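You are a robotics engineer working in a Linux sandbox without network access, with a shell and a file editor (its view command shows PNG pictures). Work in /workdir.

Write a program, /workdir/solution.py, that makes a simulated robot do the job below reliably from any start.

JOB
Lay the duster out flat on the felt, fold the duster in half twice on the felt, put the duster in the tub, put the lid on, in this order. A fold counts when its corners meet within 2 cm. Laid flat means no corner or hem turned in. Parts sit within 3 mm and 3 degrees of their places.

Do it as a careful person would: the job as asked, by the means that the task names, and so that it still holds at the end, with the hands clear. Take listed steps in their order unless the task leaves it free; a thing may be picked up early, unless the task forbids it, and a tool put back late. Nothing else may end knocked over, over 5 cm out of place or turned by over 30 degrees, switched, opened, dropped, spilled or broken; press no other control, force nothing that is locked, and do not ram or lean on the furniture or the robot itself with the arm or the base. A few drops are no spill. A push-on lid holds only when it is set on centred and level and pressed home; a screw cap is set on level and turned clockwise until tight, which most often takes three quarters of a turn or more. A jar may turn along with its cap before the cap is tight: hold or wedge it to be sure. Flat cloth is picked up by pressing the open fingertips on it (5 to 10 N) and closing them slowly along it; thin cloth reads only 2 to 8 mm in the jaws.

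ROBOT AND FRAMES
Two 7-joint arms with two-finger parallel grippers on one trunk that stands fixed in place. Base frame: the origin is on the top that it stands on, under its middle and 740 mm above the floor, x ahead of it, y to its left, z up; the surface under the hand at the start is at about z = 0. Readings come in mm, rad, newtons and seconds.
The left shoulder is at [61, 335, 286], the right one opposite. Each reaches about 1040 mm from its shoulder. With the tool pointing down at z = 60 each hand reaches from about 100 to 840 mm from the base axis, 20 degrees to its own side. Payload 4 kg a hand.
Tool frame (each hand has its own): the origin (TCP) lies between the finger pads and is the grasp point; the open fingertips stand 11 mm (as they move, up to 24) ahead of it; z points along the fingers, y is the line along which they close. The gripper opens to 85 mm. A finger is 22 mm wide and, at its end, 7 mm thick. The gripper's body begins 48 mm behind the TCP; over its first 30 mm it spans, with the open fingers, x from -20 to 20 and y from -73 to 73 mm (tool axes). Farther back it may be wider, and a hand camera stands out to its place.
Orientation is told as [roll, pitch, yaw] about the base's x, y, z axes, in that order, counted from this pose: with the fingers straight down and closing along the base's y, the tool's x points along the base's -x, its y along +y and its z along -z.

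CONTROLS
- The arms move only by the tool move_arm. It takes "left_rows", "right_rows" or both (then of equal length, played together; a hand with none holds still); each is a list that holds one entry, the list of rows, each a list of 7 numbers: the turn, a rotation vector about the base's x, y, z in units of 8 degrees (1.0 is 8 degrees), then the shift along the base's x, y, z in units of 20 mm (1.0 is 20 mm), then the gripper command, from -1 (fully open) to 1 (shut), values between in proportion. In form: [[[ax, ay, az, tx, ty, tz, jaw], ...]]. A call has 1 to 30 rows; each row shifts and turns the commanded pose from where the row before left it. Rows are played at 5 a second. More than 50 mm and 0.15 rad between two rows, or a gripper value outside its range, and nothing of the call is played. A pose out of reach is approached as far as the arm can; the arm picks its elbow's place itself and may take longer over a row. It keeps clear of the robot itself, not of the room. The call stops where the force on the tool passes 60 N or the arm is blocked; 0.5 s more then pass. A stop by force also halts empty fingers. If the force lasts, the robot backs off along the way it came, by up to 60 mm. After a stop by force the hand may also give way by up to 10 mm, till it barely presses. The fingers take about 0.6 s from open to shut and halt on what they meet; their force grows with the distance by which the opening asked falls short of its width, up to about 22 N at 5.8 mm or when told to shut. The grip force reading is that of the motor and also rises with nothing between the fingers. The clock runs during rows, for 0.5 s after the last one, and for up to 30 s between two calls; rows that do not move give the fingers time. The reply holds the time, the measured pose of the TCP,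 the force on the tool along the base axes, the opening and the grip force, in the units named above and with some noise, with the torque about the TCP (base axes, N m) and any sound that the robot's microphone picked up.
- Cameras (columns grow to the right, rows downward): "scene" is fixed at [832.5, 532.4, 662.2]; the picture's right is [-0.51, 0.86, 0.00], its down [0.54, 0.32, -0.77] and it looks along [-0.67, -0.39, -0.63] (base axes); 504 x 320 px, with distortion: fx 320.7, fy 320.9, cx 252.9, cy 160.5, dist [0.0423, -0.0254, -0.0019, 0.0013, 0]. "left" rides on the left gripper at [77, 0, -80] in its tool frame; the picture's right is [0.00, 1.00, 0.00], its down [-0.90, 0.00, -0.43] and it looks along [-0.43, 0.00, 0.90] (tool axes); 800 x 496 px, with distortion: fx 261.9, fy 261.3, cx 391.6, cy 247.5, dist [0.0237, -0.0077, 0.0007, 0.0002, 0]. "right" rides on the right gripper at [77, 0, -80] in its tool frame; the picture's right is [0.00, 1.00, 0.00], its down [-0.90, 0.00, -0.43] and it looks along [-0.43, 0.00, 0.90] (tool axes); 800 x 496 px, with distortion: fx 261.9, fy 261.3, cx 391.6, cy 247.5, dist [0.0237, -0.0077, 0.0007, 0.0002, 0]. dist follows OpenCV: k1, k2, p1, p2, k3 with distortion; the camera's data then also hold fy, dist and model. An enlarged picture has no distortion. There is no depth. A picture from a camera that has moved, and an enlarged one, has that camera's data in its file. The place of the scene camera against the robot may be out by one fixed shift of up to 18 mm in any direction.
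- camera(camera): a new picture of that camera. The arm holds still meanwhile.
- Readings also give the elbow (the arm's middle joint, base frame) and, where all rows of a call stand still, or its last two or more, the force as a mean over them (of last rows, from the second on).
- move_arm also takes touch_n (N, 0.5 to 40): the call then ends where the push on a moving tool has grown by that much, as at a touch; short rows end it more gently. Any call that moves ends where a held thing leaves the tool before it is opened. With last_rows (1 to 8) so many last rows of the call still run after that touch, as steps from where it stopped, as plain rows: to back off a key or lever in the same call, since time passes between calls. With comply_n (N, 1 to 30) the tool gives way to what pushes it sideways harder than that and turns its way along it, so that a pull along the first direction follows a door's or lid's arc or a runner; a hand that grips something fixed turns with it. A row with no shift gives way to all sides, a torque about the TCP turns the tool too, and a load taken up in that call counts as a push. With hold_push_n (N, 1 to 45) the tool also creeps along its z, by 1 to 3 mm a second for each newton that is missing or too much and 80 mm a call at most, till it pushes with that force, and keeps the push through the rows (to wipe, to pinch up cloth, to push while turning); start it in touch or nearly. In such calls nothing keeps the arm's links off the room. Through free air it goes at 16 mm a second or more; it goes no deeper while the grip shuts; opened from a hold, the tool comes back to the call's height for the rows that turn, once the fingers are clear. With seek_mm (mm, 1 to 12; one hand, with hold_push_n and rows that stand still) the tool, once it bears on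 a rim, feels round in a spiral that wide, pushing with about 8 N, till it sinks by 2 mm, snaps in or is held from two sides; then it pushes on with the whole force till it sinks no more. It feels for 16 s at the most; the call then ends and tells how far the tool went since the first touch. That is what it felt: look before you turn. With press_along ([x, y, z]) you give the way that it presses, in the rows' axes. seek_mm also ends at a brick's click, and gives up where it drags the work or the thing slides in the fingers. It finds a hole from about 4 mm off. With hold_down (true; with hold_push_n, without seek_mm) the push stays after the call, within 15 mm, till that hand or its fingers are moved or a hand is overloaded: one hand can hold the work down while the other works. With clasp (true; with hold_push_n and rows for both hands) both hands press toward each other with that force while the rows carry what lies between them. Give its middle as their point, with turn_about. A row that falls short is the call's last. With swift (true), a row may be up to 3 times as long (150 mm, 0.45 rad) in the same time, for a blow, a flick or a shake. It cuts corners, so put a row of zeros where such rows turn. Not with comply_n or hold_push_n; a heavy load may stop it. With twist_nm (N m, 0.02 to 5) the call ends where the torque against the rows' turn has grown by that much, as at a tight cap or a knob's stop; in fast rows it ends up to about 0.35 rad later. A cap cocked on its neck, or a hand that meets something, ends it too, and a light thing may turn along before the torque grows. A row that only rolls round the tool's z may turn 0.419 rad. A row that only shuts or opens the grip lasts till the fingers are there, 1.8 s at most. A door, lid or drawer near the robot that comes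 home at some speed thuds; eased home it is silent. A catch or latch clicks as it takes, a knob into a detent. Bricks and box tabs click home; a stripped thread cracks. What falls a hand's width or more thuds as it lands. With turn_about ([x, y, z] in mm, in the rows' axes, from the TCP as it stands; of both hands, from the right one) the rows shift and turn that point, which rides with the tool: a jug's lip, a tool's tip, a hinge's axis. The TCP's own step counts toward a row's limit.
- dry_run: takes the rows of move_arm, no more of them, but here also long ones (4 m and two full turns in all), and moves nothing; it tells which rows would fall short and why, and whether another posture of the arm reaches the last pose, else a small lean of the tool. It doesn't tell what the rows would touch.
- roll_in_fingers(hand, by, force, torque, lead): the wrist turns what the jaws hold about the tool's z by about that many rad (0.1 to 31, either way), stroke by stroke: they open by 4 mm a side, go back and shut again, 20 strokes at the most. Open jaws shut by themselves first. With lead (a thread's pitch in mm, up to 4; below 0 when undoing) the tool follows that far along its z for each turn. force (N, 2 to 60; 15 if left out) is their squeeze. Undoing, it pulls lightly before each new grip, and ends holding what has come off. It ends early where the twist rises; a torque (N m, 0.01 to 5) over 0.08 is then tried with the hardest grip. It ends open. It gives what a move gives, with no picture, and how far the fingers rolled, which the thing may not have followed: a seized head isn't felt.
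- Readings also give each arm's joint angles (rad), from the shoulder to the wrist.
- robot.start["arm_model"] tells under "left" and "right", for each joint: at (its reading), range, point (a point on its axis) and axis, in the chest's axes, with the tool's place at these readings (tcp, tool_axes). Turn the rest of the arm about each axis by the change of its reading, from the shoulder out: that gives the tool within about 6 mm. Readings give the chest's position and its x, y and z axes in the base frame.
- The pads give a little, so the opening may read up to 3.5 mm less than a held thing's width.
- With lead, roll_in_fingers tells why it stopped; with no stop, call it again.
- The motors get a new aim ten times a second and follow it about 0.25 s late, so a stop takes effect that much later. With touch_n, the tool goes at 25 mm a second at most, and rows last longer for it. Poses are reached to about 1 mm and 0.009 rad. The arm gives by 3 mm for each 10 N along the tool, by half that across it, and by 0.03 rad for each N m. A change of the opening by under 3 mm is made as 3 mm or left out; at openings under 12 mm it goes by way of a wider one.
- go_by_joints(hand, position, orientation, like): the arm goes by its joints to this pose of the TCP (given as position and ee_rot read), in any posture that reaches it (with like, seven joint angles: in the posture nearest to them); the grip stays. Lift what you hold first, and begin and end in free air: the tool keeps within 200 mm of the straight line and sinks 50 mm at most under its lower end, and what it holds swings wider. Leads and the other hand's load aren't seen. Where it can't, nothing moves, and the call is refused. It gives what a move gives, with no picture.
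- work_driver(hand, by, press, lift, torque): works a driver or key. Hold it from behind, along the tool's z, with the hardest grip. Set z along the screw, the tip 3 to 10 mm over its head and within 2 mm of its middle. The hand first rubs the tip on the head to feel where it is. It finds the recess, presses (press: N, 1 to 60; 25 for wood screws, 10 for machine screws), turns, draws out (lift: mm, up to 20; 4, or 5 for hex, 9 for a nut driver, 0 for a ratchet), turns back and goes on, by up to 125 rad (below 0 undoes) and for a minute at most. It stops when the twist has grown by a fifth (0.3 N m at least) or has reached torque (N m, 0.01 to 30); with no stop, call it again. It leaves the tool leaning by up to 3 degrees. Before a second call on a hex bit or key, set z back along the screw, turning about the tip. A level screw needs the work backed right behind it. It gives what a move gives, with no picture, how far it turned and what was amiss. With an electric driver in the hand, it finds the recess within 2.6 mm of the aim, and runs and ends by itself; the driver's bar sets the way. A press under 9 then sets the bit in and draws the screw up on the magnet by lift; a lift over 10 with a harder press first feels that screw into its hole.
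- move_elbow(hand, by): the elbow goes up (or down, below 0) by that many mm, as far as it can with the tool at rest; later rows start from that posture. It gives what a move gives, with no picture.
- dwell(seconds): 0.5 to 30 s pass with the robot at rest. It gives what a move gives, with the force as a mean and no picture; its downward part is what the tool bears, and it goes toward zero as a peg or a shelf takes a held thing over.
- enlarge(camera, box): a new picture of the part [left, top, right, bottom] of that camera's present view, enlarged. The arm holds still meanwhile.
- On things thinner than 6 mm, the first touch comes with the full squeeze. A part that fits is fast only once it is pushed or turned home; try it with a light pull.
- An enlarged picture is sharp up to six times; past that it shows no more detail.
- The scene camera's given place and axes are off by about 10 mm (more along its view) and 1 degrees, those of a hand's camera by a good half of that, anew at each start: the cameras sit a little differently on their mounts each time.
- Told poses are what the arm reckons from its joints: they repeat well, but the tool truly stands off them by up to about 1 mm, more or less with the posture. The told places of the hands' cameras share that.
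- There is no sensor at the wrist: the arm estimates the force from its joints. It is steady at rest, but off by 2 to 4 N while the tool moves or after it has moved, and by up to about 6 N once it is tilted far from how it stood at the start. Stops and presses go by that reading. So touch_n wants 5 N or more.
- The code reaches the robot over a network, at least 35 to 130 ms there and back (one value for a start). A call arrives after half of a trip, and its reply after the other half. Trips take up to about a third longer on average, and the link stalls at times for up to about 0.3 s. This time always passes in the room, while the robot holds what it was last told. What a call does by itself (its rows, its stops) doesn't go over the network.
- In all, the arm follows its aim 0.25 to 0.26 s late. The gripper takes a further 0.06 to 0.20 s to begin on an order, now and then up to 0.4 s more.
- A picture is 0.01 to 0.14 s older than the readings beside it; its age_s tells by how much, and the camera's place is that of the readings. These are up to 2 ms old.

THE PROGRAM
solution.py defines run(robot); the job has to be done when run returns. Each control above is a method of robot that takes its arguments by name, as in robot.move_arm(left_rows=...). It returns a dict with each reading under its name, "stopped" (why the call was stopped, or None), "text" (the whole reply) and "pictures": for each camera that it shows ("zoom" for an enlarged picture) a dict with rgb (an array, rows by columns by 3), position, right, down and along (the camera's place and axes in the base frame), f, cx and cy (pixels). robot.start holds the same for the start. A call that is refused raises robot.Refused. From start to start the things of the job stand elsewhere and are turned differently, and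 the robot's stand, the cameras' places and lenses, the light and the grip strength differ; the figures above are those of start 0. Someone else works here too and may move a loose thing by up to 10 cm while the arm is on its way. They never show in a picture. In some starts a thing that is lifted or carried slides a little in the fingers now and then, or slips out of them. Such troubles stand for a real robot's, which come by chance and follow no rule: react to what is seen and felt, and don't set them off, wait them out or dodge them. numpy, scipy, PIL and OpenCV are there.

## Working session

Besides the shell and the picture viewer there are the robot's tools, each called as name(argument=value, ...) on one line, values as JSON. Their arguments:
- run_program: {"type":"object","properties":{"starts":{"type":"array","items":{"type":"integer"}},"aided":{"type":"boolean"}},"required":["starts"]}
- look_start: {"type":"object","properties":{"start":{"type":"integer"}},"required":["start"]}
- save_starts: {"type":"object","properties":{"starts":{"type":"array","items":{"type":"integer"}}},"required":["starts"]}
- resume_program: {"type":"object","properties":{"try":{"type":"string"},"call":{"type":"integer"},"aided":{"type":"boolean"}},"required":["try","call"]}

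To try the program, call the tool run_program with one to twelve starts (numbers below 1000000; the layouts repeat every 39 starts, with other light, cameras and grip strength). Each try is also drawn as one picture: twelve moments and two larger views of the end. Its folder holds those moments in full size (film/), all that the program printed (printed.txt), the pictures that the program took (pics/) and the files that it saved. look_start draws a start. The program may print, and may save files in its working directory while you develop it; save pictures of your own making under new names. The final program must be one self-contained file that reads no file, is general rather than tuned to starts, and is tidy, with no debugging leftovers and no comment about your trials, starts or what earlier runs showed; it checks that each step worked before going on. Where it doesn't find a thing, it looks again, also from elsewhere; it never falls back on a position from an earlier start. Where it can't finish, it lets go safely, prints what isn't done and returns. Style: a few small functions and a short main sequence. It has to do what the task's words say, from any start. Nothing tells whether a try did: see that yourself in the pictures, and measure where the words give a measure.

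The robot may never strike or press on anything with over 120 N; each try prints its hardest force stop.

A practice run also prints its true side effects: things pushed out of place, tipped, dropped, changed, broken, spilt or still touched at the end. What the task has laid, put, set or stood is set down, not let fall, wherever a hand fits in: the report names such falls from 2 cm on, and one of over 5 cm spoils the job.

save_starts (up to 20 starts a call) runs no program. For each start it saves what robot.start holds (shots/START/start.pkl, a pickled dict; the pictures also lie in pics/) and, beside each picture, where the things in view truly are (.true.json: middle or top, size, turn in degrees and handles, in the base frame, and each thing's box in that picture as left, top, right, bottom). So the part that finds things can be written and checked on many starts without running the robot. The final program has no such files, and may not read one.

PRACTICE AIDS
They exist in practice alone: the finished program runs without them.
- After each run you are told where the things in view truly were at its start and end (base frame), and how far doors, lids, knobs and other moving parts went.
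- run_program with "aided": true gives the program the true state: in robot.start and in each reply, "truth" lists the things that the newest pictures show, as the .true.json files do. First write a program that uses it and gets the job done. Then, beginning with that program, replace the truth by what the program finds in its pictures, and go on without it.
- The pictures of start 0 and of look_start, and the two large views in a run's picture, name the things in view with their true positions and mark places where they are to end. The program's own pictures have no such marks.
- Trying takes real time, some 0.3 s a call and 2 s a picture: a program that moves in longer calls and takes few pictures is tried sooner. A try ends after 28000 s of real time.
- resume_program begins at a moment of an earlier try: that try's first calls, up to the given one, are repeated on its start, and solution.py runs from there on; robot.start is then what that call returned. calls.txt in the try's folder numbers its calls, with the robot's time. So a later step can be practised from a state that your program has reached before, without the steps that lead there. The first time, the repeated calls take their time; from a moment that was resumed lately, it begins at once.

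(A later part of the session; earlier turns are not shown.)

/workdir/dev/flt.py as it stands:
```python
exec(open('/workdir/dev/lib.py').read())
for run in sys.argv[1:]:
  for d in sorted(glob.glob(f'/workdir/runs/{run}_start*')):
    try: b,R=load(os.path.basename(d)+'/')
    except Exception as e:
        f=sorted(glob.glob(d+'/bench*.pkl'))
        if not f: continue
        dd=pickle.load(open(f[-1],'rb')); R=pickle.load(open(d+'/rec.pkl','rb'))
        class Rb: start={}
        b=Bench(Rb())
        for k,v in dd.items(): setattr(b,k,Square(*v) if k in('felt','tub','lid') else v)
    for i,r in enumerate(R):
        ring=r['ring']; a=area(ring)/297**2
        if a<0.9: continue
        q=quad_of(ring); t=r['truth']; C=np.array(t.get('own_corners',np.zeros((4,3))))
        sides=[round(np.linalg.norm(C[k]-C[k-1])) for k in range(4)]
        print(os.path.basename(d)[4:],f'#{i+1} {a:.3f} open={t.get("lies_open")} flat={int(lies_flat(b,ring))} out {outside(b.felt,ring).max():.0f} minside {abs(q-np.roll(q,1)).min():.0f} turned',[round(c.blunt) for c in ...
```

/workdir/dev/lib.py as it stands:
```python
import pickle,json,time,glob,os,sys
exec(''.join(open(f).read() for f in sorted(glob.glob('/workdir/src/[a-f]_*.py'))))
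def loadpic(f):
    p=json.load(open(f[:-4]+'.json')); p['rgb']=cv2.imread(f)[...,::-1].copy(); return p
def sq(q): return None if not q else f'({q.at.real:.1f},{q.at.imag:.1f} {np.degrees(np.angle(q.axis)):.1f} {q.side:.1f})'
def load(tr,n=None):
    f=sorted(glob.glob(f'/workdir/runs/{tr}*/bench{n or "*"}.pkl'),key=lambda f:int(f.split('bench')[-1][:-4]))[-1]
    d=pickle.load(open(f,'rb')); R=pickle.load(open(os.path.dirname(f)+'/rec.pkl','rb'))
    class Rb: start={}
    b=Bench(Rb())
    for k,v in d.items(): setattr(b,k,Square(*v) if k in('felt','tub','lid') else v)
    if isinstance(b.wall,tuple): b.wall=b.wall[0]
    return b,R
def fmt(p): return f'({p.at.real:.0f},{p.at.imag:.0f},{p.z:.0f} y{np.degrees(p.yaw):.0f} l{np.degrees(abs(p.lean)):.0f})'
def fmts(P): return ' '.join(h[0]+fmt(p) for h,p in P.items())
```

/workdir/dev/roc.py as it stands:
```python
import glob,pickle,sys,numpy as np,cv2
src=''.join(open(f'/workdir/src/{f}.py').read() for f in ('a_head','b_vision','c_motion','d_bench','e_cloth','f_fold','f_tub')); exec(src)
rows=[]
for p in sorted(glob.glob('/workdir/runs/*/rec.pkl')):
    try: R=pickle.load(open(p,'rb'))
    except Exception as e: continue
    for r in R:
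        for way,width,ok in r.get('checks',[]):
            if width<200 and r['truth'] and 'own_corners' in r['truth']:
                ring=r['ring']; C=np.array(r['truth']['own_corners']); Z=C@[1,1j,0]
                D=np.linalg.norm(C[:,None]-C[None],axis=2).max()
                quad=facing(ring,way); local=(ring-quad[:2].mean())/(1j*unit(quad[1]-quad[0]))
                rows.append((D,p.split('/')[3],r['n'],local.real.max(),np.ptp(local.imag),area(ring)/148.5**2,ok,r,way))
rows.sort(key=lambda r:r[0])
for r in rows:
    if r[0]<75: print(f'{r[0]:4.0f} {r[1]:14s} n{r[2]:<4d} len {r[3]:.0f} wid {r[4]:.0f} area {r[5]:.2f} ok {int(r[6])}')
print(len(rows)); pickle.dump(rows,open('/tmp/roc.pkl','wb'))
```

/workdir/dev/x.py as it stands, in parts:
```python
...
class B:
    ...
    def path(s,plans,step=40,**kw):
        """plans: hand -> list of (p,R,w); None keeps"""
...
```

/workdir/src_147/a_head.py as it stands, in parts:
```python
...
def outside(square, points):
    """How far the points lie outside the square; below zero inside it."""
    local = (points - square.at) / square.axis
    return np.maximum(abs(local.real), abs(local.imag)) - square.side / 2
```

```bash
cd /workdir; python dev/roc.py | tail -40; python dev/flt.py 147 | tail -80
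```

```text
  21 138_start137   n307  len 153 wid 151 area 0.98 ok 1
  21 147_start168   n459  len 152 wid 154 area 1.02 ok 1
  21 108_start61    n49   len 161 wid 149 area 1.02 ok 0
  22 080_start10    n320  len 146 wid 166 area 0.93 ok 0
  22 147_start176   n777  len 156 wid 159 area 1.04 ok 0
  22 147_start177   n430  len 153 wid 152 area 1.00 ok 1
  25 147_start160   n313  len 156 wid 161 area 1.05 ok 0
  27 098_start46    n287  len 151 wid 160 area 1.02 ok 1
  27 147_start181   n242  len 156 wid 160 area 1.04 ok 0
  28 132_start104   n154  len 150 wid 150 area 0.96 ok 1
  29 147_start173   n320  len 155 wid 159 area 1.03 ok 0
  29 098_start61    n417  len 157 wid 158 area 1.00 ok 1
  29 098_start61    n436  len 159 wid 163 area 1.02 ok 0
  30 098_start51    n236  len 147 wid 160 area 0.96 ok 1
  31 147_start165   n267  len 161 wid 152 area 1.07 ok 0
  32 098_start51    n256  len 151 wid 164 area 0.99 ok 0
  33 098_start59    n357  len 160 wid 165 area 0.99 ok 0
  33 138_start119   n104  len 154 wid 171 area 1.09 ok 0
  34 138_start129   n649  len 156 wid 171 area 1.08 ok 0
  36 098_start59    n338  len 158 wid 162 area 0.98 ok 1
  37 147_start161   n553  len 163 wid 160 area 1.07 ok 0
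  38 138_start136   n285  len 160 wid 160 area 1.06 ok 0
  39 138_start143   n370  len 155 wid 167 area 1.07 ok 0
  40 138_start122   n310  len 153 wid 163 area 1.04 ok 0
  43 147_start170   n140  len 154 wid 176 area 1.08 ok 0
  44 132_start83    n218  len 152 wid 164 area 1.04 ok 0
  46 138_start143   n129  len 182 wid 158 area 1.07 ok 0
  48 096_start10    n293  len 153 wid 165 area 1.09 ok 0
  51 098_start56    n240  len 165 wid 164 area 1.02 ok 0
  52 098_start60    n364  len 169 wid 166 area 1.03 ok 0
  57 106_start61    n47   len 155 wid 160 area 0.98 ok 1
  58 098_start55    n308  len 161 wid 161 area 0.97 ok 0
  58 098_start55    n288  len 149 wid 154 area 0.92 ok 1
  59 142_start119   n64   len 163 wid 163 area 1.09 ok 0
  70 138_start136   n574  len 167 wid 170 area 1.07 ok 0
  74 138_start129   n152  len 171 wid 182 area 1.15 ok 0
  74 113_start61    n24   len 165 wid 184 area 1.09 ok 0
  74 098_start51    n400  len 178 wid 173 area 1.08 ok 0
  75 138_start143   n541  len 179 wid 167 area 1.11 ok 0
90
start173 #42 0.960 open=0.96 flat=1 out 5 minside 283 turned [] stray 7 true [278, 288, 286, 283] [1, 10, 1, 16] 
start174 #7 0.915 open=0.93 flat=0 out 19 minside 281 turned [21] stray 11 true [283, 230, 258, 268] [1, 1, 1, 4] turn 2h
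start174 #10 0.961 open=0.96 flat=0 out 3 minside 285 turned [12] stray 12 true [284, 272, 285, 284] [14, 5, 5, 14] sweep
start174 #11 0.964 open=0.96 flat=1 out 2 minside 286 turned [] stray 10 true [284, 279, 287, 284] [14, 6, 5, 14] 
start174 #13 0.947 open=0.95 flat=0 out -4 minside 283 turned [13, 11] stray 10 true [284, 294, 274, 271] [1, 2, 1, 1] sweep
start174 #14 0.960 open=0.97 flat=1 out 4 minside 289 turned [] stray 9 true [284, 294, 288, 282] [1, 2, 1, 1] 
start176 #7 0.912 open=0.92 flat=0 out -28 minside 272 turned [29, 26] stray 18 true [255, 219, 258, 291] [10, 1, 7, 3] sweep
start176 #8 0.929 open=0.94 flat=0 out -15 minside 281 turned [31] stray 8 true [284, 263, 257, 291] [1, 1, 7, 3] turn 2h
start176 #11 0.950 open=0.96 flat=0 out -16 minside 288 turned [18, 25] stray 33 true [266, 259, 273, 290] [25, 1, 2, 8] sweep
start176 #12 0.966 open=0.97 flat=0 out -34 minside 290 turned [12] stray 16 true [278, 265, 277, 293] [24, 1, 2, 10] sweep
start176 #13 0.976 open=0.97 flat=0 out -34 minside 292 turned [9] stray 13 true [276, 273, 282, 292] [25, 2, 2, 10] smooth
start176 #14 0.975 open=0.97 flat=0 out -35 minside 292 turned [9] stray 13 true [276, 273, 282, 292] [25, 2, 2, 10]  2h
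start176 #15 0.974 open=0.98 flat=0 out -27 minside 293 turned [14, 11, 10] stray 16 true [266, 272, 264, 283] [26, 2, 1, 1] sweep
start176 #16 0.978 open=0.98 flat=0 out -26 minside 291 turned [8] stray 11 true [276, 279, 278, 289] [24, 1, 1, 1] smooth
start176 #17 0.984 open=0.99 flat=0 out -26 minside 294 turned [10] stray 14 true [277, 280, 286, 290] [24, 1, 1, 1] turn 2h
start176 #21 0.955 open=0.96 flat=0 out -14 minside 289 turned [13, 15] stray 17 true [276, 254, 286, 277] [1, 1, 3, 5] sweep
start176 #22 0.961 open=0.97 flat=0 out -11 minside 288 turned [10] stray 8 true [285, 283, 288, 277] [1, 3, 3, 5] smooth
start176 #23 0.985 open=0.99 flat=1 out -13 minside 293 turned [] stray 9 true [291, 287, 291, 292] [1, 3, 3, 3] 
start176 #24 0.988 open=0.99 flat=0 out -8 minside 293 turned [18] stray 11 true [294, 285, 285, 291] [1, 1, 3, 4] sweep
start176 #25 0.986 open=0.99 flat=0 out -7 minside 294 turned [10] stray 8 true [294, 288, 289, 291] [1, 3, 3, 4] smooth
start176 #26 0.988 open=0.99 flat=0 out -8 minside 294 turned [10] stray 8 true [294, 288, 289, 291] [1, 3, 3, 4]  2h
start176 #27 0.973 open=0.98 flat=1 out -5 minside 290 turned [] stray 8 true [293, 287, 286, 283] [1, 1, 2, 5] 
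start176 #31 0.936 open=0.94 flat=0 out -7 minside 283 turned [14, 13] stray 12 true [275, 273, 277, 287] [1, 1, 3, 1] sweep
start176 #32 0.937 open=0.94 flat=0 out -8 minside 284 turned [11] stray 12 true [276, 279, 277, 287] [1, 1, 3, 1] smooth
start176 #33 0.960 open=0.97 flat=0 out -6 minside 290 turned [10] stray 11 true [288, 284, 289, 282] [1, 2, 3, 1] turn 2h
start176 #35 0.976 open=0.98 flat=1 out 0 minside 290 turned [] stray 8 true [285, 293, 289, 287] [2, 7, 2, 8] 
start176 #40 0.928 open=0.94 flat=0 out -2 minside 278 turned [16, 23] stray 11 true [284, 265, 261, 269] [1, 1, 1, 1] sweep
start176 #41 0.953 open=0.95 flat=0 out 18 minside 287 turned [23] stray 8 true [288, 268, 265, 282] [1, 1, 1, 11] sweep
start176 #42 0.957 open=0.96 flat=0 out 0 minside 286 turned [18] stray 6 true [291, 267, 268, 284] [3, 1, 1, 1]  2h
start176 #45 0.912 open=0.91 flat=0 out -6 minside 284 turned [14, 43, 22] stray 23 true [284, 240, 212, 247] [1, 3, 1, 1] 
start177 #8 0.936 open=0.95 flat=0 out -19 minside 282 turned [14, 12, 24] stray 12 true [249, 273, 286, 252] [1, 1, 8, 4] sweep
start177 #9 0.945 open=0.95 flat=0 out -50 minside 284 turned [22] stray 8 true [266, 283, 289, 254] [2, 1, 9, 2] sweep
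start177 #11 0.942 open=0.95 flat=0 out -13 minside 276 turned [20] stray 8 true [268, 285, 292, 245] [2, 1, 1, 1] sweep
start177 #12 0.938 open=0.95 flat=0 out -13 minside 275 turned [19] stray 6 true [265, 285, 292, 245] [2, 1, 1, 1] turn
start177 #13 0.939 open=0.95 flat=0 out -13 minside 276 turned [20] stray 6 true [265, 285, 292, 245] [2, 1, 1, 1] sweep
start177 #14 0.957 open=0.96 flat=0 out -20 minside 286 turned [19] stray 21 true [267, 288, 289, 255] [2, 1, 1, 2]  2h
start177 #16 0.952 open=0.98 flat=0 out -12 minside 277 turned [11] stray 18 true [292, 286, 292, 260] [1, 3, 1, 1] sweep
start177 #17 0.955 open=0.98 flat=1 out -12 minside 281 turned [] stray 11 true [291, 286, 292, 275] [1, 3, 1, 1] 
start181 #3 0.905 open=0.91 flat=0 out -21 minside 262 turned [12, 13] stray 15 true [229, 269, 283, 275] [1, 1, 1, 1] sweep
start181 #4 0.919 open=0.93 flat=0 out -22 minside 267 turned [10] stray 10 true [261, 281, 284, 274] [1, 1, 1, 1] smooth
start181 #5 0.962 open=0.97 flat=0 out -18 minside 287 turned [9] stray 5 true [279, 290, 292, 275] [1, 1, 1, 1] turn 2h
start181 #9 0.962 open=0.97 flat=1 out -8 minside 285 turned [] stray 9 true [273, 284, 279, 286] [17, 12, 1, 5] 
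start181 #14 0.945 open=0.96 flat=0 out -12 minside 288 turned [17, 10, 23] stray 14 true [250, 275, 282, 258] [1, 1, 1, 1] sweep
start181 #15 0.951 open=0.96 flat=0 out -8 minside 286 turned [23] stray 9 true [250, 287, 286, 264] [1, 1, 1, 1] turn 2h
start181 #20 0.950 open=0.95 flat=0 out -3 minside 287 turned [15] stray 15 true [272, 274, 283, 288] [2, 17, 3, 15] sweep
start181 #21 0.965 open=0.97 flat=0 out 20 minside 291 turned [11] stray 9 true [279, 276, 287, 280] [2, 17, 3, 23] sweep
start181 #22 0.970 open=0.97 flat=0 out 20 minside 291 turned [] stray 8 true [288, 276, 287, 290] [2, 17, 3, 15]  2h
start181 #23 0.958 open=0.97 flat=0 out 9 minside 286 turned [21] stray 15 true [278, 278, 278, 281] [3, 18, 4, 9] sweep
start181 #24 0.970 open=0.97 flat=0 out 19 minside 293 turned [10, 12] stray 10 true [280, 277, 286, 279] [3, 18, 4, 16] sweep
start181 #25 0.973 open=0.98 flat=0 out 19 minside 292 turned [] stray 6 true [288, 284, 289, 290] [3, 13, 4, 13]  2h
start181 #26 0.969 open=0.97 flat=0 out 26 minside 287 turned [] stray 7 true [288, 283, 292, 290] [3, 4, 5, 13]  2h
start181 #27 0.941 open=0.96 flat=0 out -17 minside 281 turned [] stray 7 true [287, 283, 286, 273] [3, 4, 2, 14] smooth
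start181 #28 0.975 open=0.98 flat=1 out -17 minside 290 turned [] stray 5 true [288, 284, 295, 291] [3, 4, 2, 11] 
start181 #33 0.949 open=0.95 flat=0 out -10 minside 283 turned [11, 22] stray 27 true [284, 276, 272, 286] [1, 1, 4, 1] sweep
start181 #34 0.954 open=0.97 flat=1 out -10 minside 285 turned [] stray 12 true [289, 284, 284, 286] [1, 5, 4, 1] 
start181 #39 0.950 open=0.95 flat=0 out -9 minside 289 turned [22, 23] stray 26 true [275, 259, 272, 271] [1, 1, 1, 1] sweep
start181 #40 0.954 open=0.96 flat=0 out -8 minside 289 turned [23, 10] stray 25 true [282, 260, 269, 279] [1, 1, 1, 1] turn 2h
start181 #43 0.967 open=0.97 flat=1 out -10 minside 283 turned [] stray 12 true [286, 292, 291, 281] [2, 3, 4, 4] 
start181 #44 0.967 open=0.97 flat=0 out -10 minside 285 turned [11] stray 13 true [286, 292, 291, 281] [2, 3, 4, 4] sweep
start181 #45 0.970 open=0.97 flat=1 out -10 minside 285 turned [] stray 11 true [287, 292, 291, 281] [2, 3, 4, 7] 
start182 #4 0.951 open=0.94 flat=0 out -7 minside 286 turned [18, 17] stray 13 true [268, 270, 284, 291] [11, 1, 1, 1] sweep
start182 #5 0.947 open=0.96 flat=0 out -13 minside 283 turned [12] stray 9 true [265, 281, 287, 288] [1, 2, 1, 2] smooth
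start182 #6 0.939 open=0.95 flat=0 out -14 minside 281 turned [10] stray 12 true [268, 274, 287, 287] [1, 2, 1, 3] turn
start182 #7 0.939 open=0.95 flat=0 out -14 minside 281 turned [10] stray 12 true [268, 274, 287, 287] [1, 2, 1, 3] sweep
start182 #8 0.940 open=0.95 flat=0 out -15 minside 282 turned [] stray 12 true [268, 276, 290, 287] [1, 2, 1, 3] smooth
start182 #9 0.951 open=0.95 flat=0 out -24 minside 280 turned [] stray 13 true [272, 277, 292, 292] [1, 3, 1, 3]  2h
start182 #10 0.918 open=0.91 flat=0 out -6 minside 276 turned [14] stray 14 true [274, 280, 270, 288] [1, 2, 1, 2] sweep
start182 #11 0.931 open=0.92 flat=0 out -18 minside 284 turned [] stray 7 true [266, 284, 282, 284] [1, 2, 1, 2] smooth
start182 #12 0.930 open=0.93 flat=0 out -22 minside 283 turned [] stray 12 true [266, 274, 285, 289] [1, 3, 1, 3]  2h
start182 #13 0.929 open=0.94 flat=0 out -14 minside 269 turned [] stray 9 true [272, 267, 290, 288] [1, 3, 1, 3] smooth
start182 #15 0.948 open=0.95 flat=0 out -8 minside 281 turned [13] stray 9 true [278, 277, 289, 276] [1, 2, 1, 1] sweep
start182 #16 0.950 open=0.95 flat=0 out -8 minside 281 turned [] stray 6 true [278, 277, 291, 282] [1, 2, 1, 1] smooth
start182 #17 0.946 open=0.96 flat=0 out -4 minside 284 turned [] stray 11 true [285, 281, 290, 285] [1, 2, 1, 1] turn 2h
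start182 #19 0.918 open=0.92 flat=0 out -27 minside 281 turned [24, 12] stray 21 true [282, 267, 274, 254] [13, 1, 1, 16] sweep
start182 #21 0.933 open=0.92 flat=0 out -14 minside 283 turned [15, 21] stray 14 true [265, 278, 280, 272] [13, 1, 1, 1] sweep
start182 #22 0.934 open=0.93 flat=0 out -17 minside 283 turned [12, 11] stray 12 true [274, 278, 281, 278] [13, 1, 1, 1] smooth
start182 #23 0.946 open=0.96 flat=0 out -14 minside 285 turned [14] stray 13 true [280, 280, 291, 280] [11, 1, 1, 1] turn 2h
start182 #43 0.907 open=0.91 flat=0 out -6 minside 277 turned [33, 11, 15] stray 12 true [209, 237, 263, 254] [1, 15, 1, 4] sweep
start182 #44 0.910 open=0.91 flat=0 out -16 minside 277 turned [10, 22, 31] stray 12 true [215, 231, 271, 251] [1, 14, 1, 5] sweep
start182 #45 0.905 open=0.91 flat=0 out -18 minside 275 turned [33, 11, 11] stray 10 true [222, 238, 281, 252] [1, 13, 1, 7]  2h
```

```bash
cd /workdir; PACK=1 W=200 C=10 python dev/rec.py 147 176:7-26,181:15-34,182:4-23
```

```text
(no output)
```

View /workdir/view/m.png

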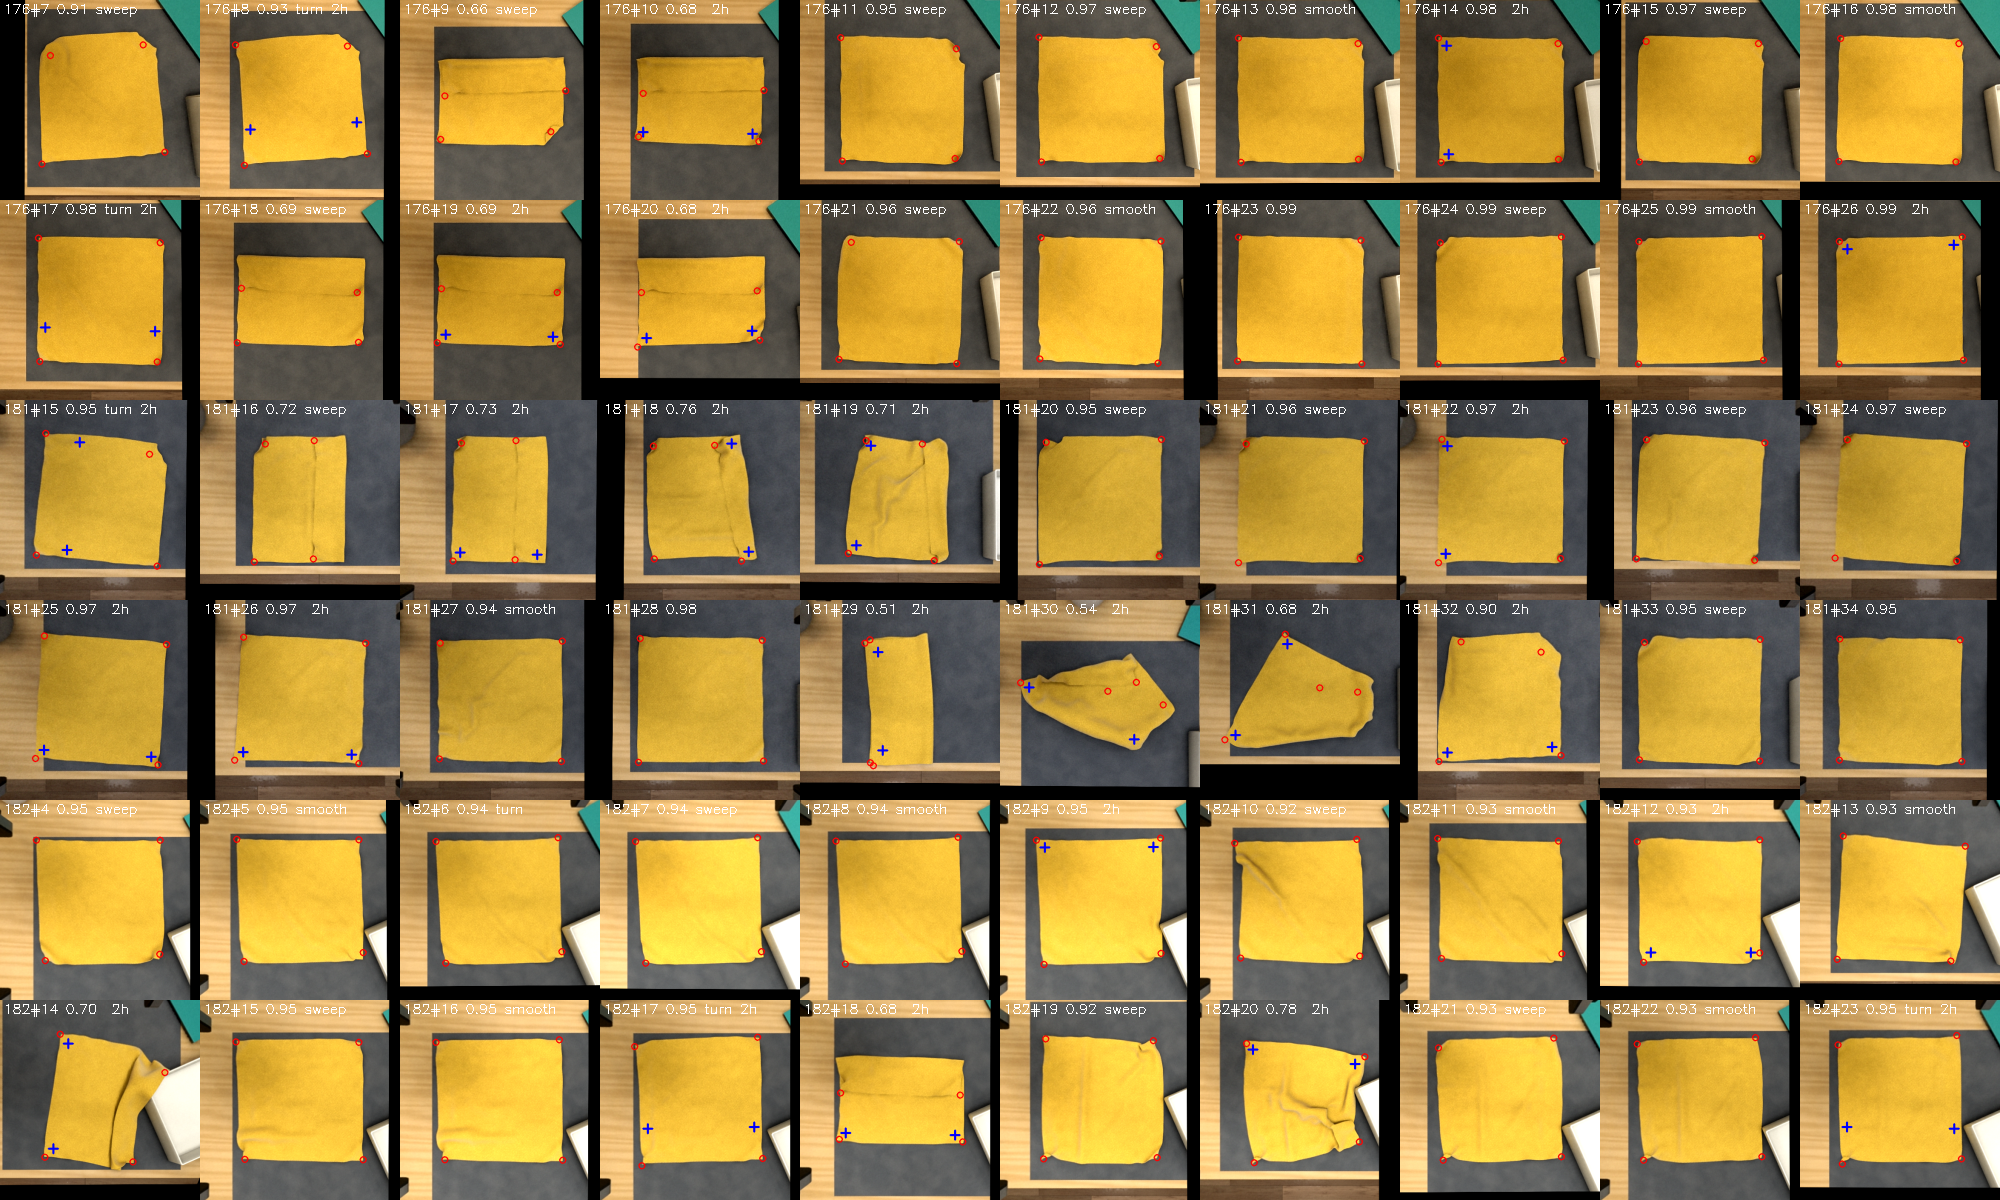

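```bash
cd /workdir; for d in runs/147_start*; do grep -A14 "best_fold" $d/log.txt | grep -B12 "folded? 297" | grep "best_fold\|wipe\|tried\|folded? 297\|corner" | awk -v s=${d: -3} '/best_fold/{b=$0; c=""; t=""; w=""; n=0} /corner/{n++; c=c" |"$3" "$9" "$11" "$12} /tried/{t=$0} /wipe/{w=$0} /folded/{ if(n>=4) print s, w, "\n      ", t, "\n      ", c, "\n      ", $0; n=0}' | sed 's/\[[0-9]*\]  *//g' | cut -c1-200; done
```

```text
158 wipe [('l', 2.0, '(368,372,2 y-85 l0)'), ('r', 2.0, '(391,97,3 y-85 l0)')] 
       tried [[('l', 2.0), ('r', 2.0)]] 
        |left (1+5j) [((-2-0j), 2)] |right (-13+9j) [((9-1j), 1)] |left (-4+20j) [((4-7j), 8)] |right (-7-56j) [((-0+3j), 2)] 
       folded? 297 1 n154 len 147 wid 303 area 1.951 way 5 [6, 287, 14, 292, 286, 293] [(-149, -47), (-145, -61), (140, -82), (142, -83)]
160 wipe [('r', 2.2, '(311,-65,4 y-92 l0)'), ('l', 2.2, '(319,213,4 y-272 l14)')] 
       tried [[('l', 2.2), ('r', 2.2)]] 
        |right (-1+2j) [((-4+1j), 1)] |left (-3+1j) [((2+0j), 1)] |right (-2+27j) [((-7+0j), 2)] |left (3-34j) [((-6+1j), 7)] 
       folded? 297 1 n294 len 153 wid 309 area 1.974 way 178 [9, 291, 9, 285, 288, 289] [(-144, -68), (-141, -76), (144, -73), (147, -65)]
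160 wipe [('r', 2.2, '(297,-73,4 y-95 l0)'), ('l', 1.4, '(325,210,4 y-276 l13)')] 
       tried [[('l', 1.4), ('r', 2.2)]] 
        |right (-2+7j) [((-7-0j), 7)] |left (-5+5j) [((-1-2j), 5)] |right (-9+18j) [((-5+1j), 1)] |left (-5-42j) [((-12+8j), 2)] 
       folded? 297 1 n831 len 148 wid 310 area 1.944 way 174 [15, 278, 6, 287, 286, 279] [(-146, -59), (-138, -66), (140, -75), (141, -74)]
161 wipe [('l', 2.0, '(94,81,5 y-222 l14)'), ('r', 2.0, '(299,-103,3 y-222 l7)')] 
       tried [[('l', 2.0), ('r', 2.0)]] 
        |left (2-10j) [((-6+3j), 11)] |right (4-1j) [((-3+3j), 1)] |left (-6+39j) [((-2-0j), 1)] |right (-3-26j) [((-2+5j), 8)] 
       folded? 297 1 n298 len 147 wid 309 area 1.854 way 48 [292, 7, 285, 37, 288, 288] [(-146, -69), (-142, -75), (140, -39), (146, -68)]
161 wipe [('r', 1.6, '(355,-47,4 y-73 l7)'), ('l', 1.6, '(274,223,5 y-73 l14)')] 
       tried [[('l', 1.6), ('r', 1.6)]] 
        |right (-0-6j) [((-3+1j), 4)] |left (-6+9j) [((-6-4j), 17)] |right (-2+49j) [((-1+3j), 1)] |left (-1-21j) [((-3+2j), 3)] 
       folded? 297 1 n534 len 151 wid 304 area 1.983 way -163 [291, 16, 285, 26, 297, 281] [(-152, -64), (-139, -43), (139, -83), (145, -69)]
165 wipe [('r', 2.4, '(275,-84,3 y-104 l7)'), ('l', 2.1, '(342,187,3 y-284 l0)')] 
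       tried [[('l', 2.1), ('r', 2.4)]] 
        |right (1-6j) [((-17+6j), 18)] |left (-1+0j) [((-0-1j), 1)] |right (-2+31j) [((-5+1j), 4)] |left (-3-26j) [((-10-5j), 4)] 
       folded? 297 1 n248 len 147 wid 310 area 1.948 way 166 [9, 288, 20, 281, 295, 274] [(-146, -72), (-139, -68), (135, -61), (149, -73)]
165 wipe [('r', 2.4, '(261,-91,3 y-104 l0)'), ('l', 2.1, '(329,170,3 y-104 l0)')] 
       tried [[('l', 2.1), ('r', 2.4)]] 
        |right (4-2j) [((-14+1j), 14)] |left (-2-5j) [((2+1j), 1)] |right (6+16j) [((-4+1j), 4)] |left (-23-38j) [((-1+1j), 1)] 
       folded? 297 1 n414 len 150 wid 306 area 1.951 way 166 [8, 283, 20, 283, 291, 275] [(-147, -73), (-139, -70), (135, -67), (144, -77)]
168 wipe [('l', 1.5, '(364,359,4 y-255 l7)'), ('r', 2.5, '(435,94,3 y-255 l0)')] 
       tried [[('l', 1.5), ('r', 2.5)]] 
        |left (1-0j) [((-3+1j), 5)] |right 8j [((-0-2j), 2)] |left (-12+33j) [((-2-2j), 1)] |right (-7-19j) [((-3+2j), 9)] 
       folded? 297 1 n137 len 146 wid 310 area 1.859 way 15 [285, 5, 282, 6, 288, 279] [(-143, -73), (-138, -70), (141, -67), (145, -72)]
168 wipe [('l', 2.5, '(358,366,3 y-76 l0)'), ('r', 2.5, '(418,107,3 y-77 l0)')] 
       tried [[('l', 2.5), ('r', 2.5)]] 
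        |left (3+1j) [((-3+1j), 1)] |right (2+4j) [((-4-1j), 7)] |left (7+21j) [((-6-1j), 1)] |right (-3-36j) [((-5+3j), 1)] 
       folded? 297 1 n283 len 150 wid 306 area 1.975 way 13 [289, 11, 287, 3, 290, 286] [(-145, -70), (-145, -59), (141, -79), (144, -78)]
168 wipe [('l', 1.5, '(352,366,4 y-253 l7)'), ('r', 2.5, '(438,95,3 y-253 l0)')] 
       tried [[('l', 1.5), ('r', 2.5)]] 
        |left (-9+3j) [((1-1j), 1)] |right (1-1j) [((-2+1j), 1)] |left (-7+33j) [((-16-1j), 17)] |right (-4-24j) [((-2-0j), 1)] 
       folded? 297 1 n409 len 144 wid 308 area 1.878 way 17 [4, 281, 7, 281, 285, 278] [(-143, -79), (-139, -72), (138, -61), (141, -62)]
170 wipe [('l', 2.4, '(353,365,3 y-75 l0)'), ('r', 2.0, '(423,98,3 y-75 l0)')] 
       tried [[('l', 2.4), ('r', 2.0)]] 
        |left (-3-1j) [((-4+2j), 8)] |right (6-9j) [((-7+7j), 1)] |left (1+26j) [((-2+2j), 1)] |right (4-37j) [((-16+11j), 12)] 
       folded? 297 1 n121 len 148 wid 309 area 1.954 way 15 [291, 11, 288, 10, 292, 287] [(-145, -74), (-144, -63), (142, -69), (147, -69)]
170 wipe [('l', 2.0, '(349,370,4 y-260 l7)'), ('r', 2.0, '(395,104,4 y-80 l0)')] 
       tried [[('l', 2.0), ('r', 1.5)]] 
        |left (1-3j) [((-7+1j), 5)] |right (3-1j) [((-12+6j), 9)] |left (13+18j) [((-10-0j), 10)] |right (12-64j) [((-17+13j), 10)] 
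       folded? 297 1 n314 len 149 wid 308 area 1.891 way 10 [11, 284, 9, 275, 281, 277] [(-146, -53), (-139, -48), (133, -86), (136, -75)]
173 wipe [('r', 2.0, '(345,-59,3 y-81 l0)'), ('l', 2.0, '(302,223,5 y-262 l14)')] 
       tried [[('l', 2.0), ('r', 2.0)]] 
        |right (-2+2j) [((-4-1j), 2)] |left (-1-7j) [((-5+6j), 1)] |right (1+22j) [((-6+0j), 8)] |left (18-62j) [((-26+5j), 10)] 
       folded? 297 1 n125 len 156 wid 307 area 1.971 way -172 [289, 34, 292, 17, 303, 277] [(-154, -38), (-141, -68), (135, -79), (148, -67)]
173 wipe [('r', 2.0, '(339,-61,4 y-77 l1)'), ('l', 1.5, '(272,223,4 y-257 l14)')] 
       tried [[('l', 1.5), ('r', 2.0)]] 
        |right (-0+6j) [((-2-1j), 1)] |left (-4-10j) [((-3+2j), 1)] |right (-6+28j) [((-4-1j), 1)] |left (-1-39j) [((-12+4j), 7)] 
       folded? 297 1 n299 len 144 wid 308 area 1.924 way -167 [9, 282, 2, 290, 290, 282] [(-150, -53), (-142, -56), (139, -77), (140, -75)]
173 wipe [('r', 2.0, '(357,-50,3 y-257 l0)'), ('l', 2.0, '(294,220,6 y-257 l13)')] 
       tried [[('l', 2.0), ('r', 2.0)]] 
        |right (-8-8j) [((-6-5j), 16)] |left (-2+2j) [((-7+4j), 1)] |right (-5+33j) [((-9-13j), 19)] |left (9-50j) [((-16+5j), 6)] 
       folded? 297 0 n645 len 146 wid 304 area 1.822 way -167 [267, 23, 290, 18, 278, 277] [(-140, -72), (-128, -53), (138, -69), (149, -55)]
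173 wipe [('r', 2.0, '(328,-54,3 y-260 l0)'), ('l', 1.5, '(277,224,4 y-260 l14)')] 
       tried [[('l', 1.5), ('r', 2.0)]] 
        |right (-2+8j) [((-2-0j), 1)] |left (3+1j) [((-9+0j), 10)] |right (-22+30j) [((1-3j), 1)] |left (8-36j) [((-18+2j), 10)] 
       folded? 297 1 n913 len 151 wid 314 area 1.954 way -170 [18, 280, 3, 282, 279, 282] [(-133, -68), (-132, -85), (146, -64), (149, -66)]
174 wipe [('l', 2.1, '(370,363,4 y-75 l0)'), ('r', 2.1, '(440,93,2 y-75 l0)')] 
       tried [[('l', 2.1), ('r', 2.1)]] 
        |left 2j [((1+2j), 1)] |right (-9-6j) [((5+1j), 1)] |left (-9+27j) [((-2-3j), 10)] |right (-16-24j) [((7-5j), 6)] 
       folded? 297 1 n313 len 152 wid 308 area 1.965 way 15 [289, 6, 289, 9, 286, 292] [(-143, -70), (-140, -78), (146, -73), (149, -72)]
176 wipe [('r', 2.1, '(482,89,3 y-76 l0)'), ('l', 2.1, '(421,352,3 y-76 l0)')] 
       tried [[('l', 2.1), ('r', 2.1)]] 
        |right (4+1j) [((-6+1j), 1)] |left (-6+3j) [((3+1j), 5)] |right (4+31j) [((-9-4j), 8)] |left (-4-33j) [((-2+1j), 3)] 
       folded? 297 0 n577 len 147 wid 309 area 1.838 way -166 [11, 289, 27, 262, 287, 264] [(-145, -64), (-120, -74), (143, -77), (144, -66)]
176 wipe [('r', 2.5, '(486,83,3 y-73 l0)'), ('l', 2.1, '(406,343,4 y-72 l0)')] 
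       tried [[('l', 2.1), ('r', 2.5)]] 
        |right (2+0j) [((-5+2j), 7)] |left (-4-2j) [((1-0j), 2)] |right (4+31j) [((-3-4j), 1)] |left (-18-31j) [((3-2j), 1)] 
       folded? 297 1 n755 len 149 wid 307 area 1.993 way -162 [4, 289, 5, 291, 293, 287] [(-144, -79), (-143, -74), (144, -76), (148, -75)]
177 wipe [('r', 1.9, '(523,106,4 y-79 l0)'), ('l', 1.9, '(474,369,3 y-79 l0)')] 
       tried [[('l', 1.9), ('r', 1.9)]] 
        |right (-4-6j) [((-2+4j), 1)] |left (-5+5j) [((2+1j), 1)] |right (8+15j) [((3+1j), 1)] |left (-10-55j) [((6+5j), 2)] 
       folded? 297 1 n411 len 149 wid 306 area 1.956 way -169 [5, 287, 29, 290, 284, 294] [(-152, -38), (-149, -67), (135, -82), (138, -84)]
181 wipe [('l', 2.4, '(185,128,4 y-222 l14)'), ('r', 2.4, '(394,-62,2 y-42 l0)')] 
       tried [[('l', 2.4), ('r', 2.4)]] 
        |left (-4-6j) [((-14+4j), 17)] |right (2+6j) [((-7-3j), 12)] |left 31j [((-15+1j), 8)] |right (-10-29j) [((4-2j), 1)] 
       folded? 297 1 n224 len 149 wid 308 area 1.964 way 47 [290, 9, 287, 28, 295, 282] [(-149, -67), (-144, -73), (138, -74), (145, -47)]
181 wipe [('l', 2.4, '(205,116,4 y-222 l14)'), ('r', 2.1, '(412,-72,2 y-223 l1)')] 
       tried [[('l', 2.4), ('r', 2.1)]] 
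        |left (3-6j) [((-8+6j), 11)] |right (-6-3j) [((4+5j), 2)] |left (-14+44j) [((-1-1j), 1)] |right (-6-20j) [((3-2j), 1)] 
       folded? 297 0 n610 len 154 wid 308 area 2.023 way 47 [289, 11, 289, 15, 296, 282] [(-151, -70), (-144, -76), (138, -77), (145, -65)]
181 wipe [('l', 2.1, '(205,123,4 y-221 l14)'), ('r', 2.1, '(420,-68,2 y-221 l0)')] 
       tried [[('l', 2.1), ('r', 2.1)]] 
        |left (-4-2j) [((-1+1j), 5)] |right (-7-7j) [((6+5j), 1)] |left (-21+42j) [((-5-1j), 1)] |right (-13-16j) [((5-7j), 4)] 
       folded? 297 0 n749 len 151 wid 306 area 1.971 way 48 [291, 13, 281, 16, 296, 276] [(-150, -72), (-135, -78), (141, -72), (146, -61)]
181 wipe [('r', 2.1, '(403,20,2 y-77 l0)'), ('l', 2.1, '(341,295,6 y-256 l14)')] 
       tried [[('l', 2.1), ('r', 2.1)]] 
        |right (-1-3j) [((-4+6j), 4)] |left (-8-5j) [((-2j), 7)] |right (-9+26j) [((-2+7j), 5)] |left (-4-29j) [((-2-1j), 1)] 
       folded? 297 1 n963 len 152 wid 306 area 1.970 way -167 [291, 10, 280, 18, 284, 287] [(-138, -89), (-135, -71), (145, -64), (152, -62)]
```

```bash
cd /workdir; python - <<'E'
import sys; sys.path.insert(0,'dev')
from lib import *
for tr,n in (('147_start170',374),('147_start181',610),('147_start181',749)):
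    b,R=load(tr,n); r=[x for x in R if x['n']==n][0]; print(tr,n,outside(b.felt,r['ring']).max(), outside(b.felt,r['ring'].mean()))
E
python dev/roc.py | head -36
```

```text
147_start170 374 10.900331376674558 -131.8379388597628
147_start181 610 5.584867692985966 -136.6663590567874
147_start181 749 12.055128479290772 -142.11226340352547
   7 075_start2     n25   len 152 wid 159 area 1.02 ok 1
  13 147_start158   n233  len 152 wid 156 area 1.02 ok 1
  14 147_start168   n155  len 150 wid 158 area 1.01 ok 0
  15 147_start174   n425  len 153 wid 154 area 1.02 ok 1
  15 132_start98    n256  len 156 wid 155 area 1.03 ok 1
  15 132_start98    n272  len 156 wid 155 area 1.03 ok 1
  15 132_start98    n288  len 156 wid 154 area 1.03 ok 1
  16 098_start41    n354  len 151 wid 154 area 1.00 ok 1
  16 097_start17    n371  len 152 wid 154 area 1.01 ok 1
  17 138_start148   n557  len 153 wid 153 area 1.01 ok 1
  17 146_start119   n88   len 154 wid 157 area 0.99 ok 0
  17 147_start168   n302  len 157 wid 157 area 1.03 ok 0
  18 147_start160   n909  len 155 wid 158 area 1.03 ok 0
  18 098_start41    n335  len 155 wid 151 area 1.01 ok 1
  18 132_start92    n177  len 151 wid 152 area 1.01 ok 1
  19 133_start61    n23   len 151 wid 150 area 1.01 ok 1
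  19 121_start61    n24   len 151 wid 152 area 1.01 ok 1
  19 122_start61    n5    len 151 wid 151 area 1.00 ok 1
  19 123_start61    n5    len 151 wid 151 area 1.00 ok 1
  19 124_start61    n5    len 151 wid 151 area 1.00 ok 1
  19 125_start61    n5    len 151 wid 151 area 1.00 ok 1
  19 126_start61    n5    len 151 wid 151 area 1.00 ok 1
  19 127_start61    n5    len 151 wid 151 area 1.00 ok 1
  19 128_start61    n5    len 151 wid 151 area 1.00 ok 1
  19 131_start61    n5    len 151 wid 151 area 1.00 ok 1
  19 133_start61    n5    len 151 wid 151 area 1.00 ok 1
  19 098_start41    n373  len 151 wid 164 area 0.99 ok 0
  19 133_start61    n14   len 151 wid 150 area 1.01 ok 1
  19 080_start10    n274  len 152 wid 161 area 1.01 ok 1
  19 080_start10    n297  len 147 wid 163 area 0.94 ok 1
  20 133_start61    n41   len 151 wid 151 area 1.01 ok 1
  20 133_start61    n32   len 151 wid 150 area 1.01 ok 1
  20 138_start126   n481  len 149 wid 162 area 1.02 ok 0
  21 098_start39    n499  len 152 wid 154 area 1.00 ok 1
  21 138_start137   n307  len 153 wid 151 area 0.98 ok 1
  21 147_start168   n459  len 152 wid 154 area 1.02 ok 1
```

```bash
cd /workdir; ls; diff -rq src src_147; cat dev/ed.py dev/build.sh; ls /tmp/bash_jobs.*/ | tail -3
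```

```text
dev
pics
runs
shots
solution.py
src
src_080
src_096
src_097
src_098
src_108
src_121
src_131
src_138
src_145
src_147
start0
view
import re
def sub(f,a,b,n=1):
    p='/workdir/src/'+f+'.py'; s=open(p).read(); assert s.count(a)>=1,(f,a); assert n!=1 or s.count(a)==1,(f,a,s.count(a)); open(p,'w').write(s.replace(a,b))
def func(f,name,new):
    p='/workdir/src/'+f+'.py'; s=open(p).read(); m=re.search(r'^def '+name+r'\(.*?(?=^\S|\Z)',s[:],re.S|re.M)
    i=s.index('\ndef '+name+'(')+1; m=re.search(r'\n\n\n(?=\S)',s[i:]); j=i+m.start() if m else len(s.rstrip('\n'))
    open(p,'w').write(s[:i]+new.strip('\n')+s[j:] if new.strip() else s[:i]+s[j+3:])
#!/bin/bash
cd /workdir/src; cat a_head.py b_vision.py c_motion.py d_bench.py $(ls e_*.py f_*.py 2>/dev/null) z_dev.py $1 > /workdir/solution.py; python -c "exec(open('/workdir/solution.py').read())"
59b326c12a84
f8a661929b25
```

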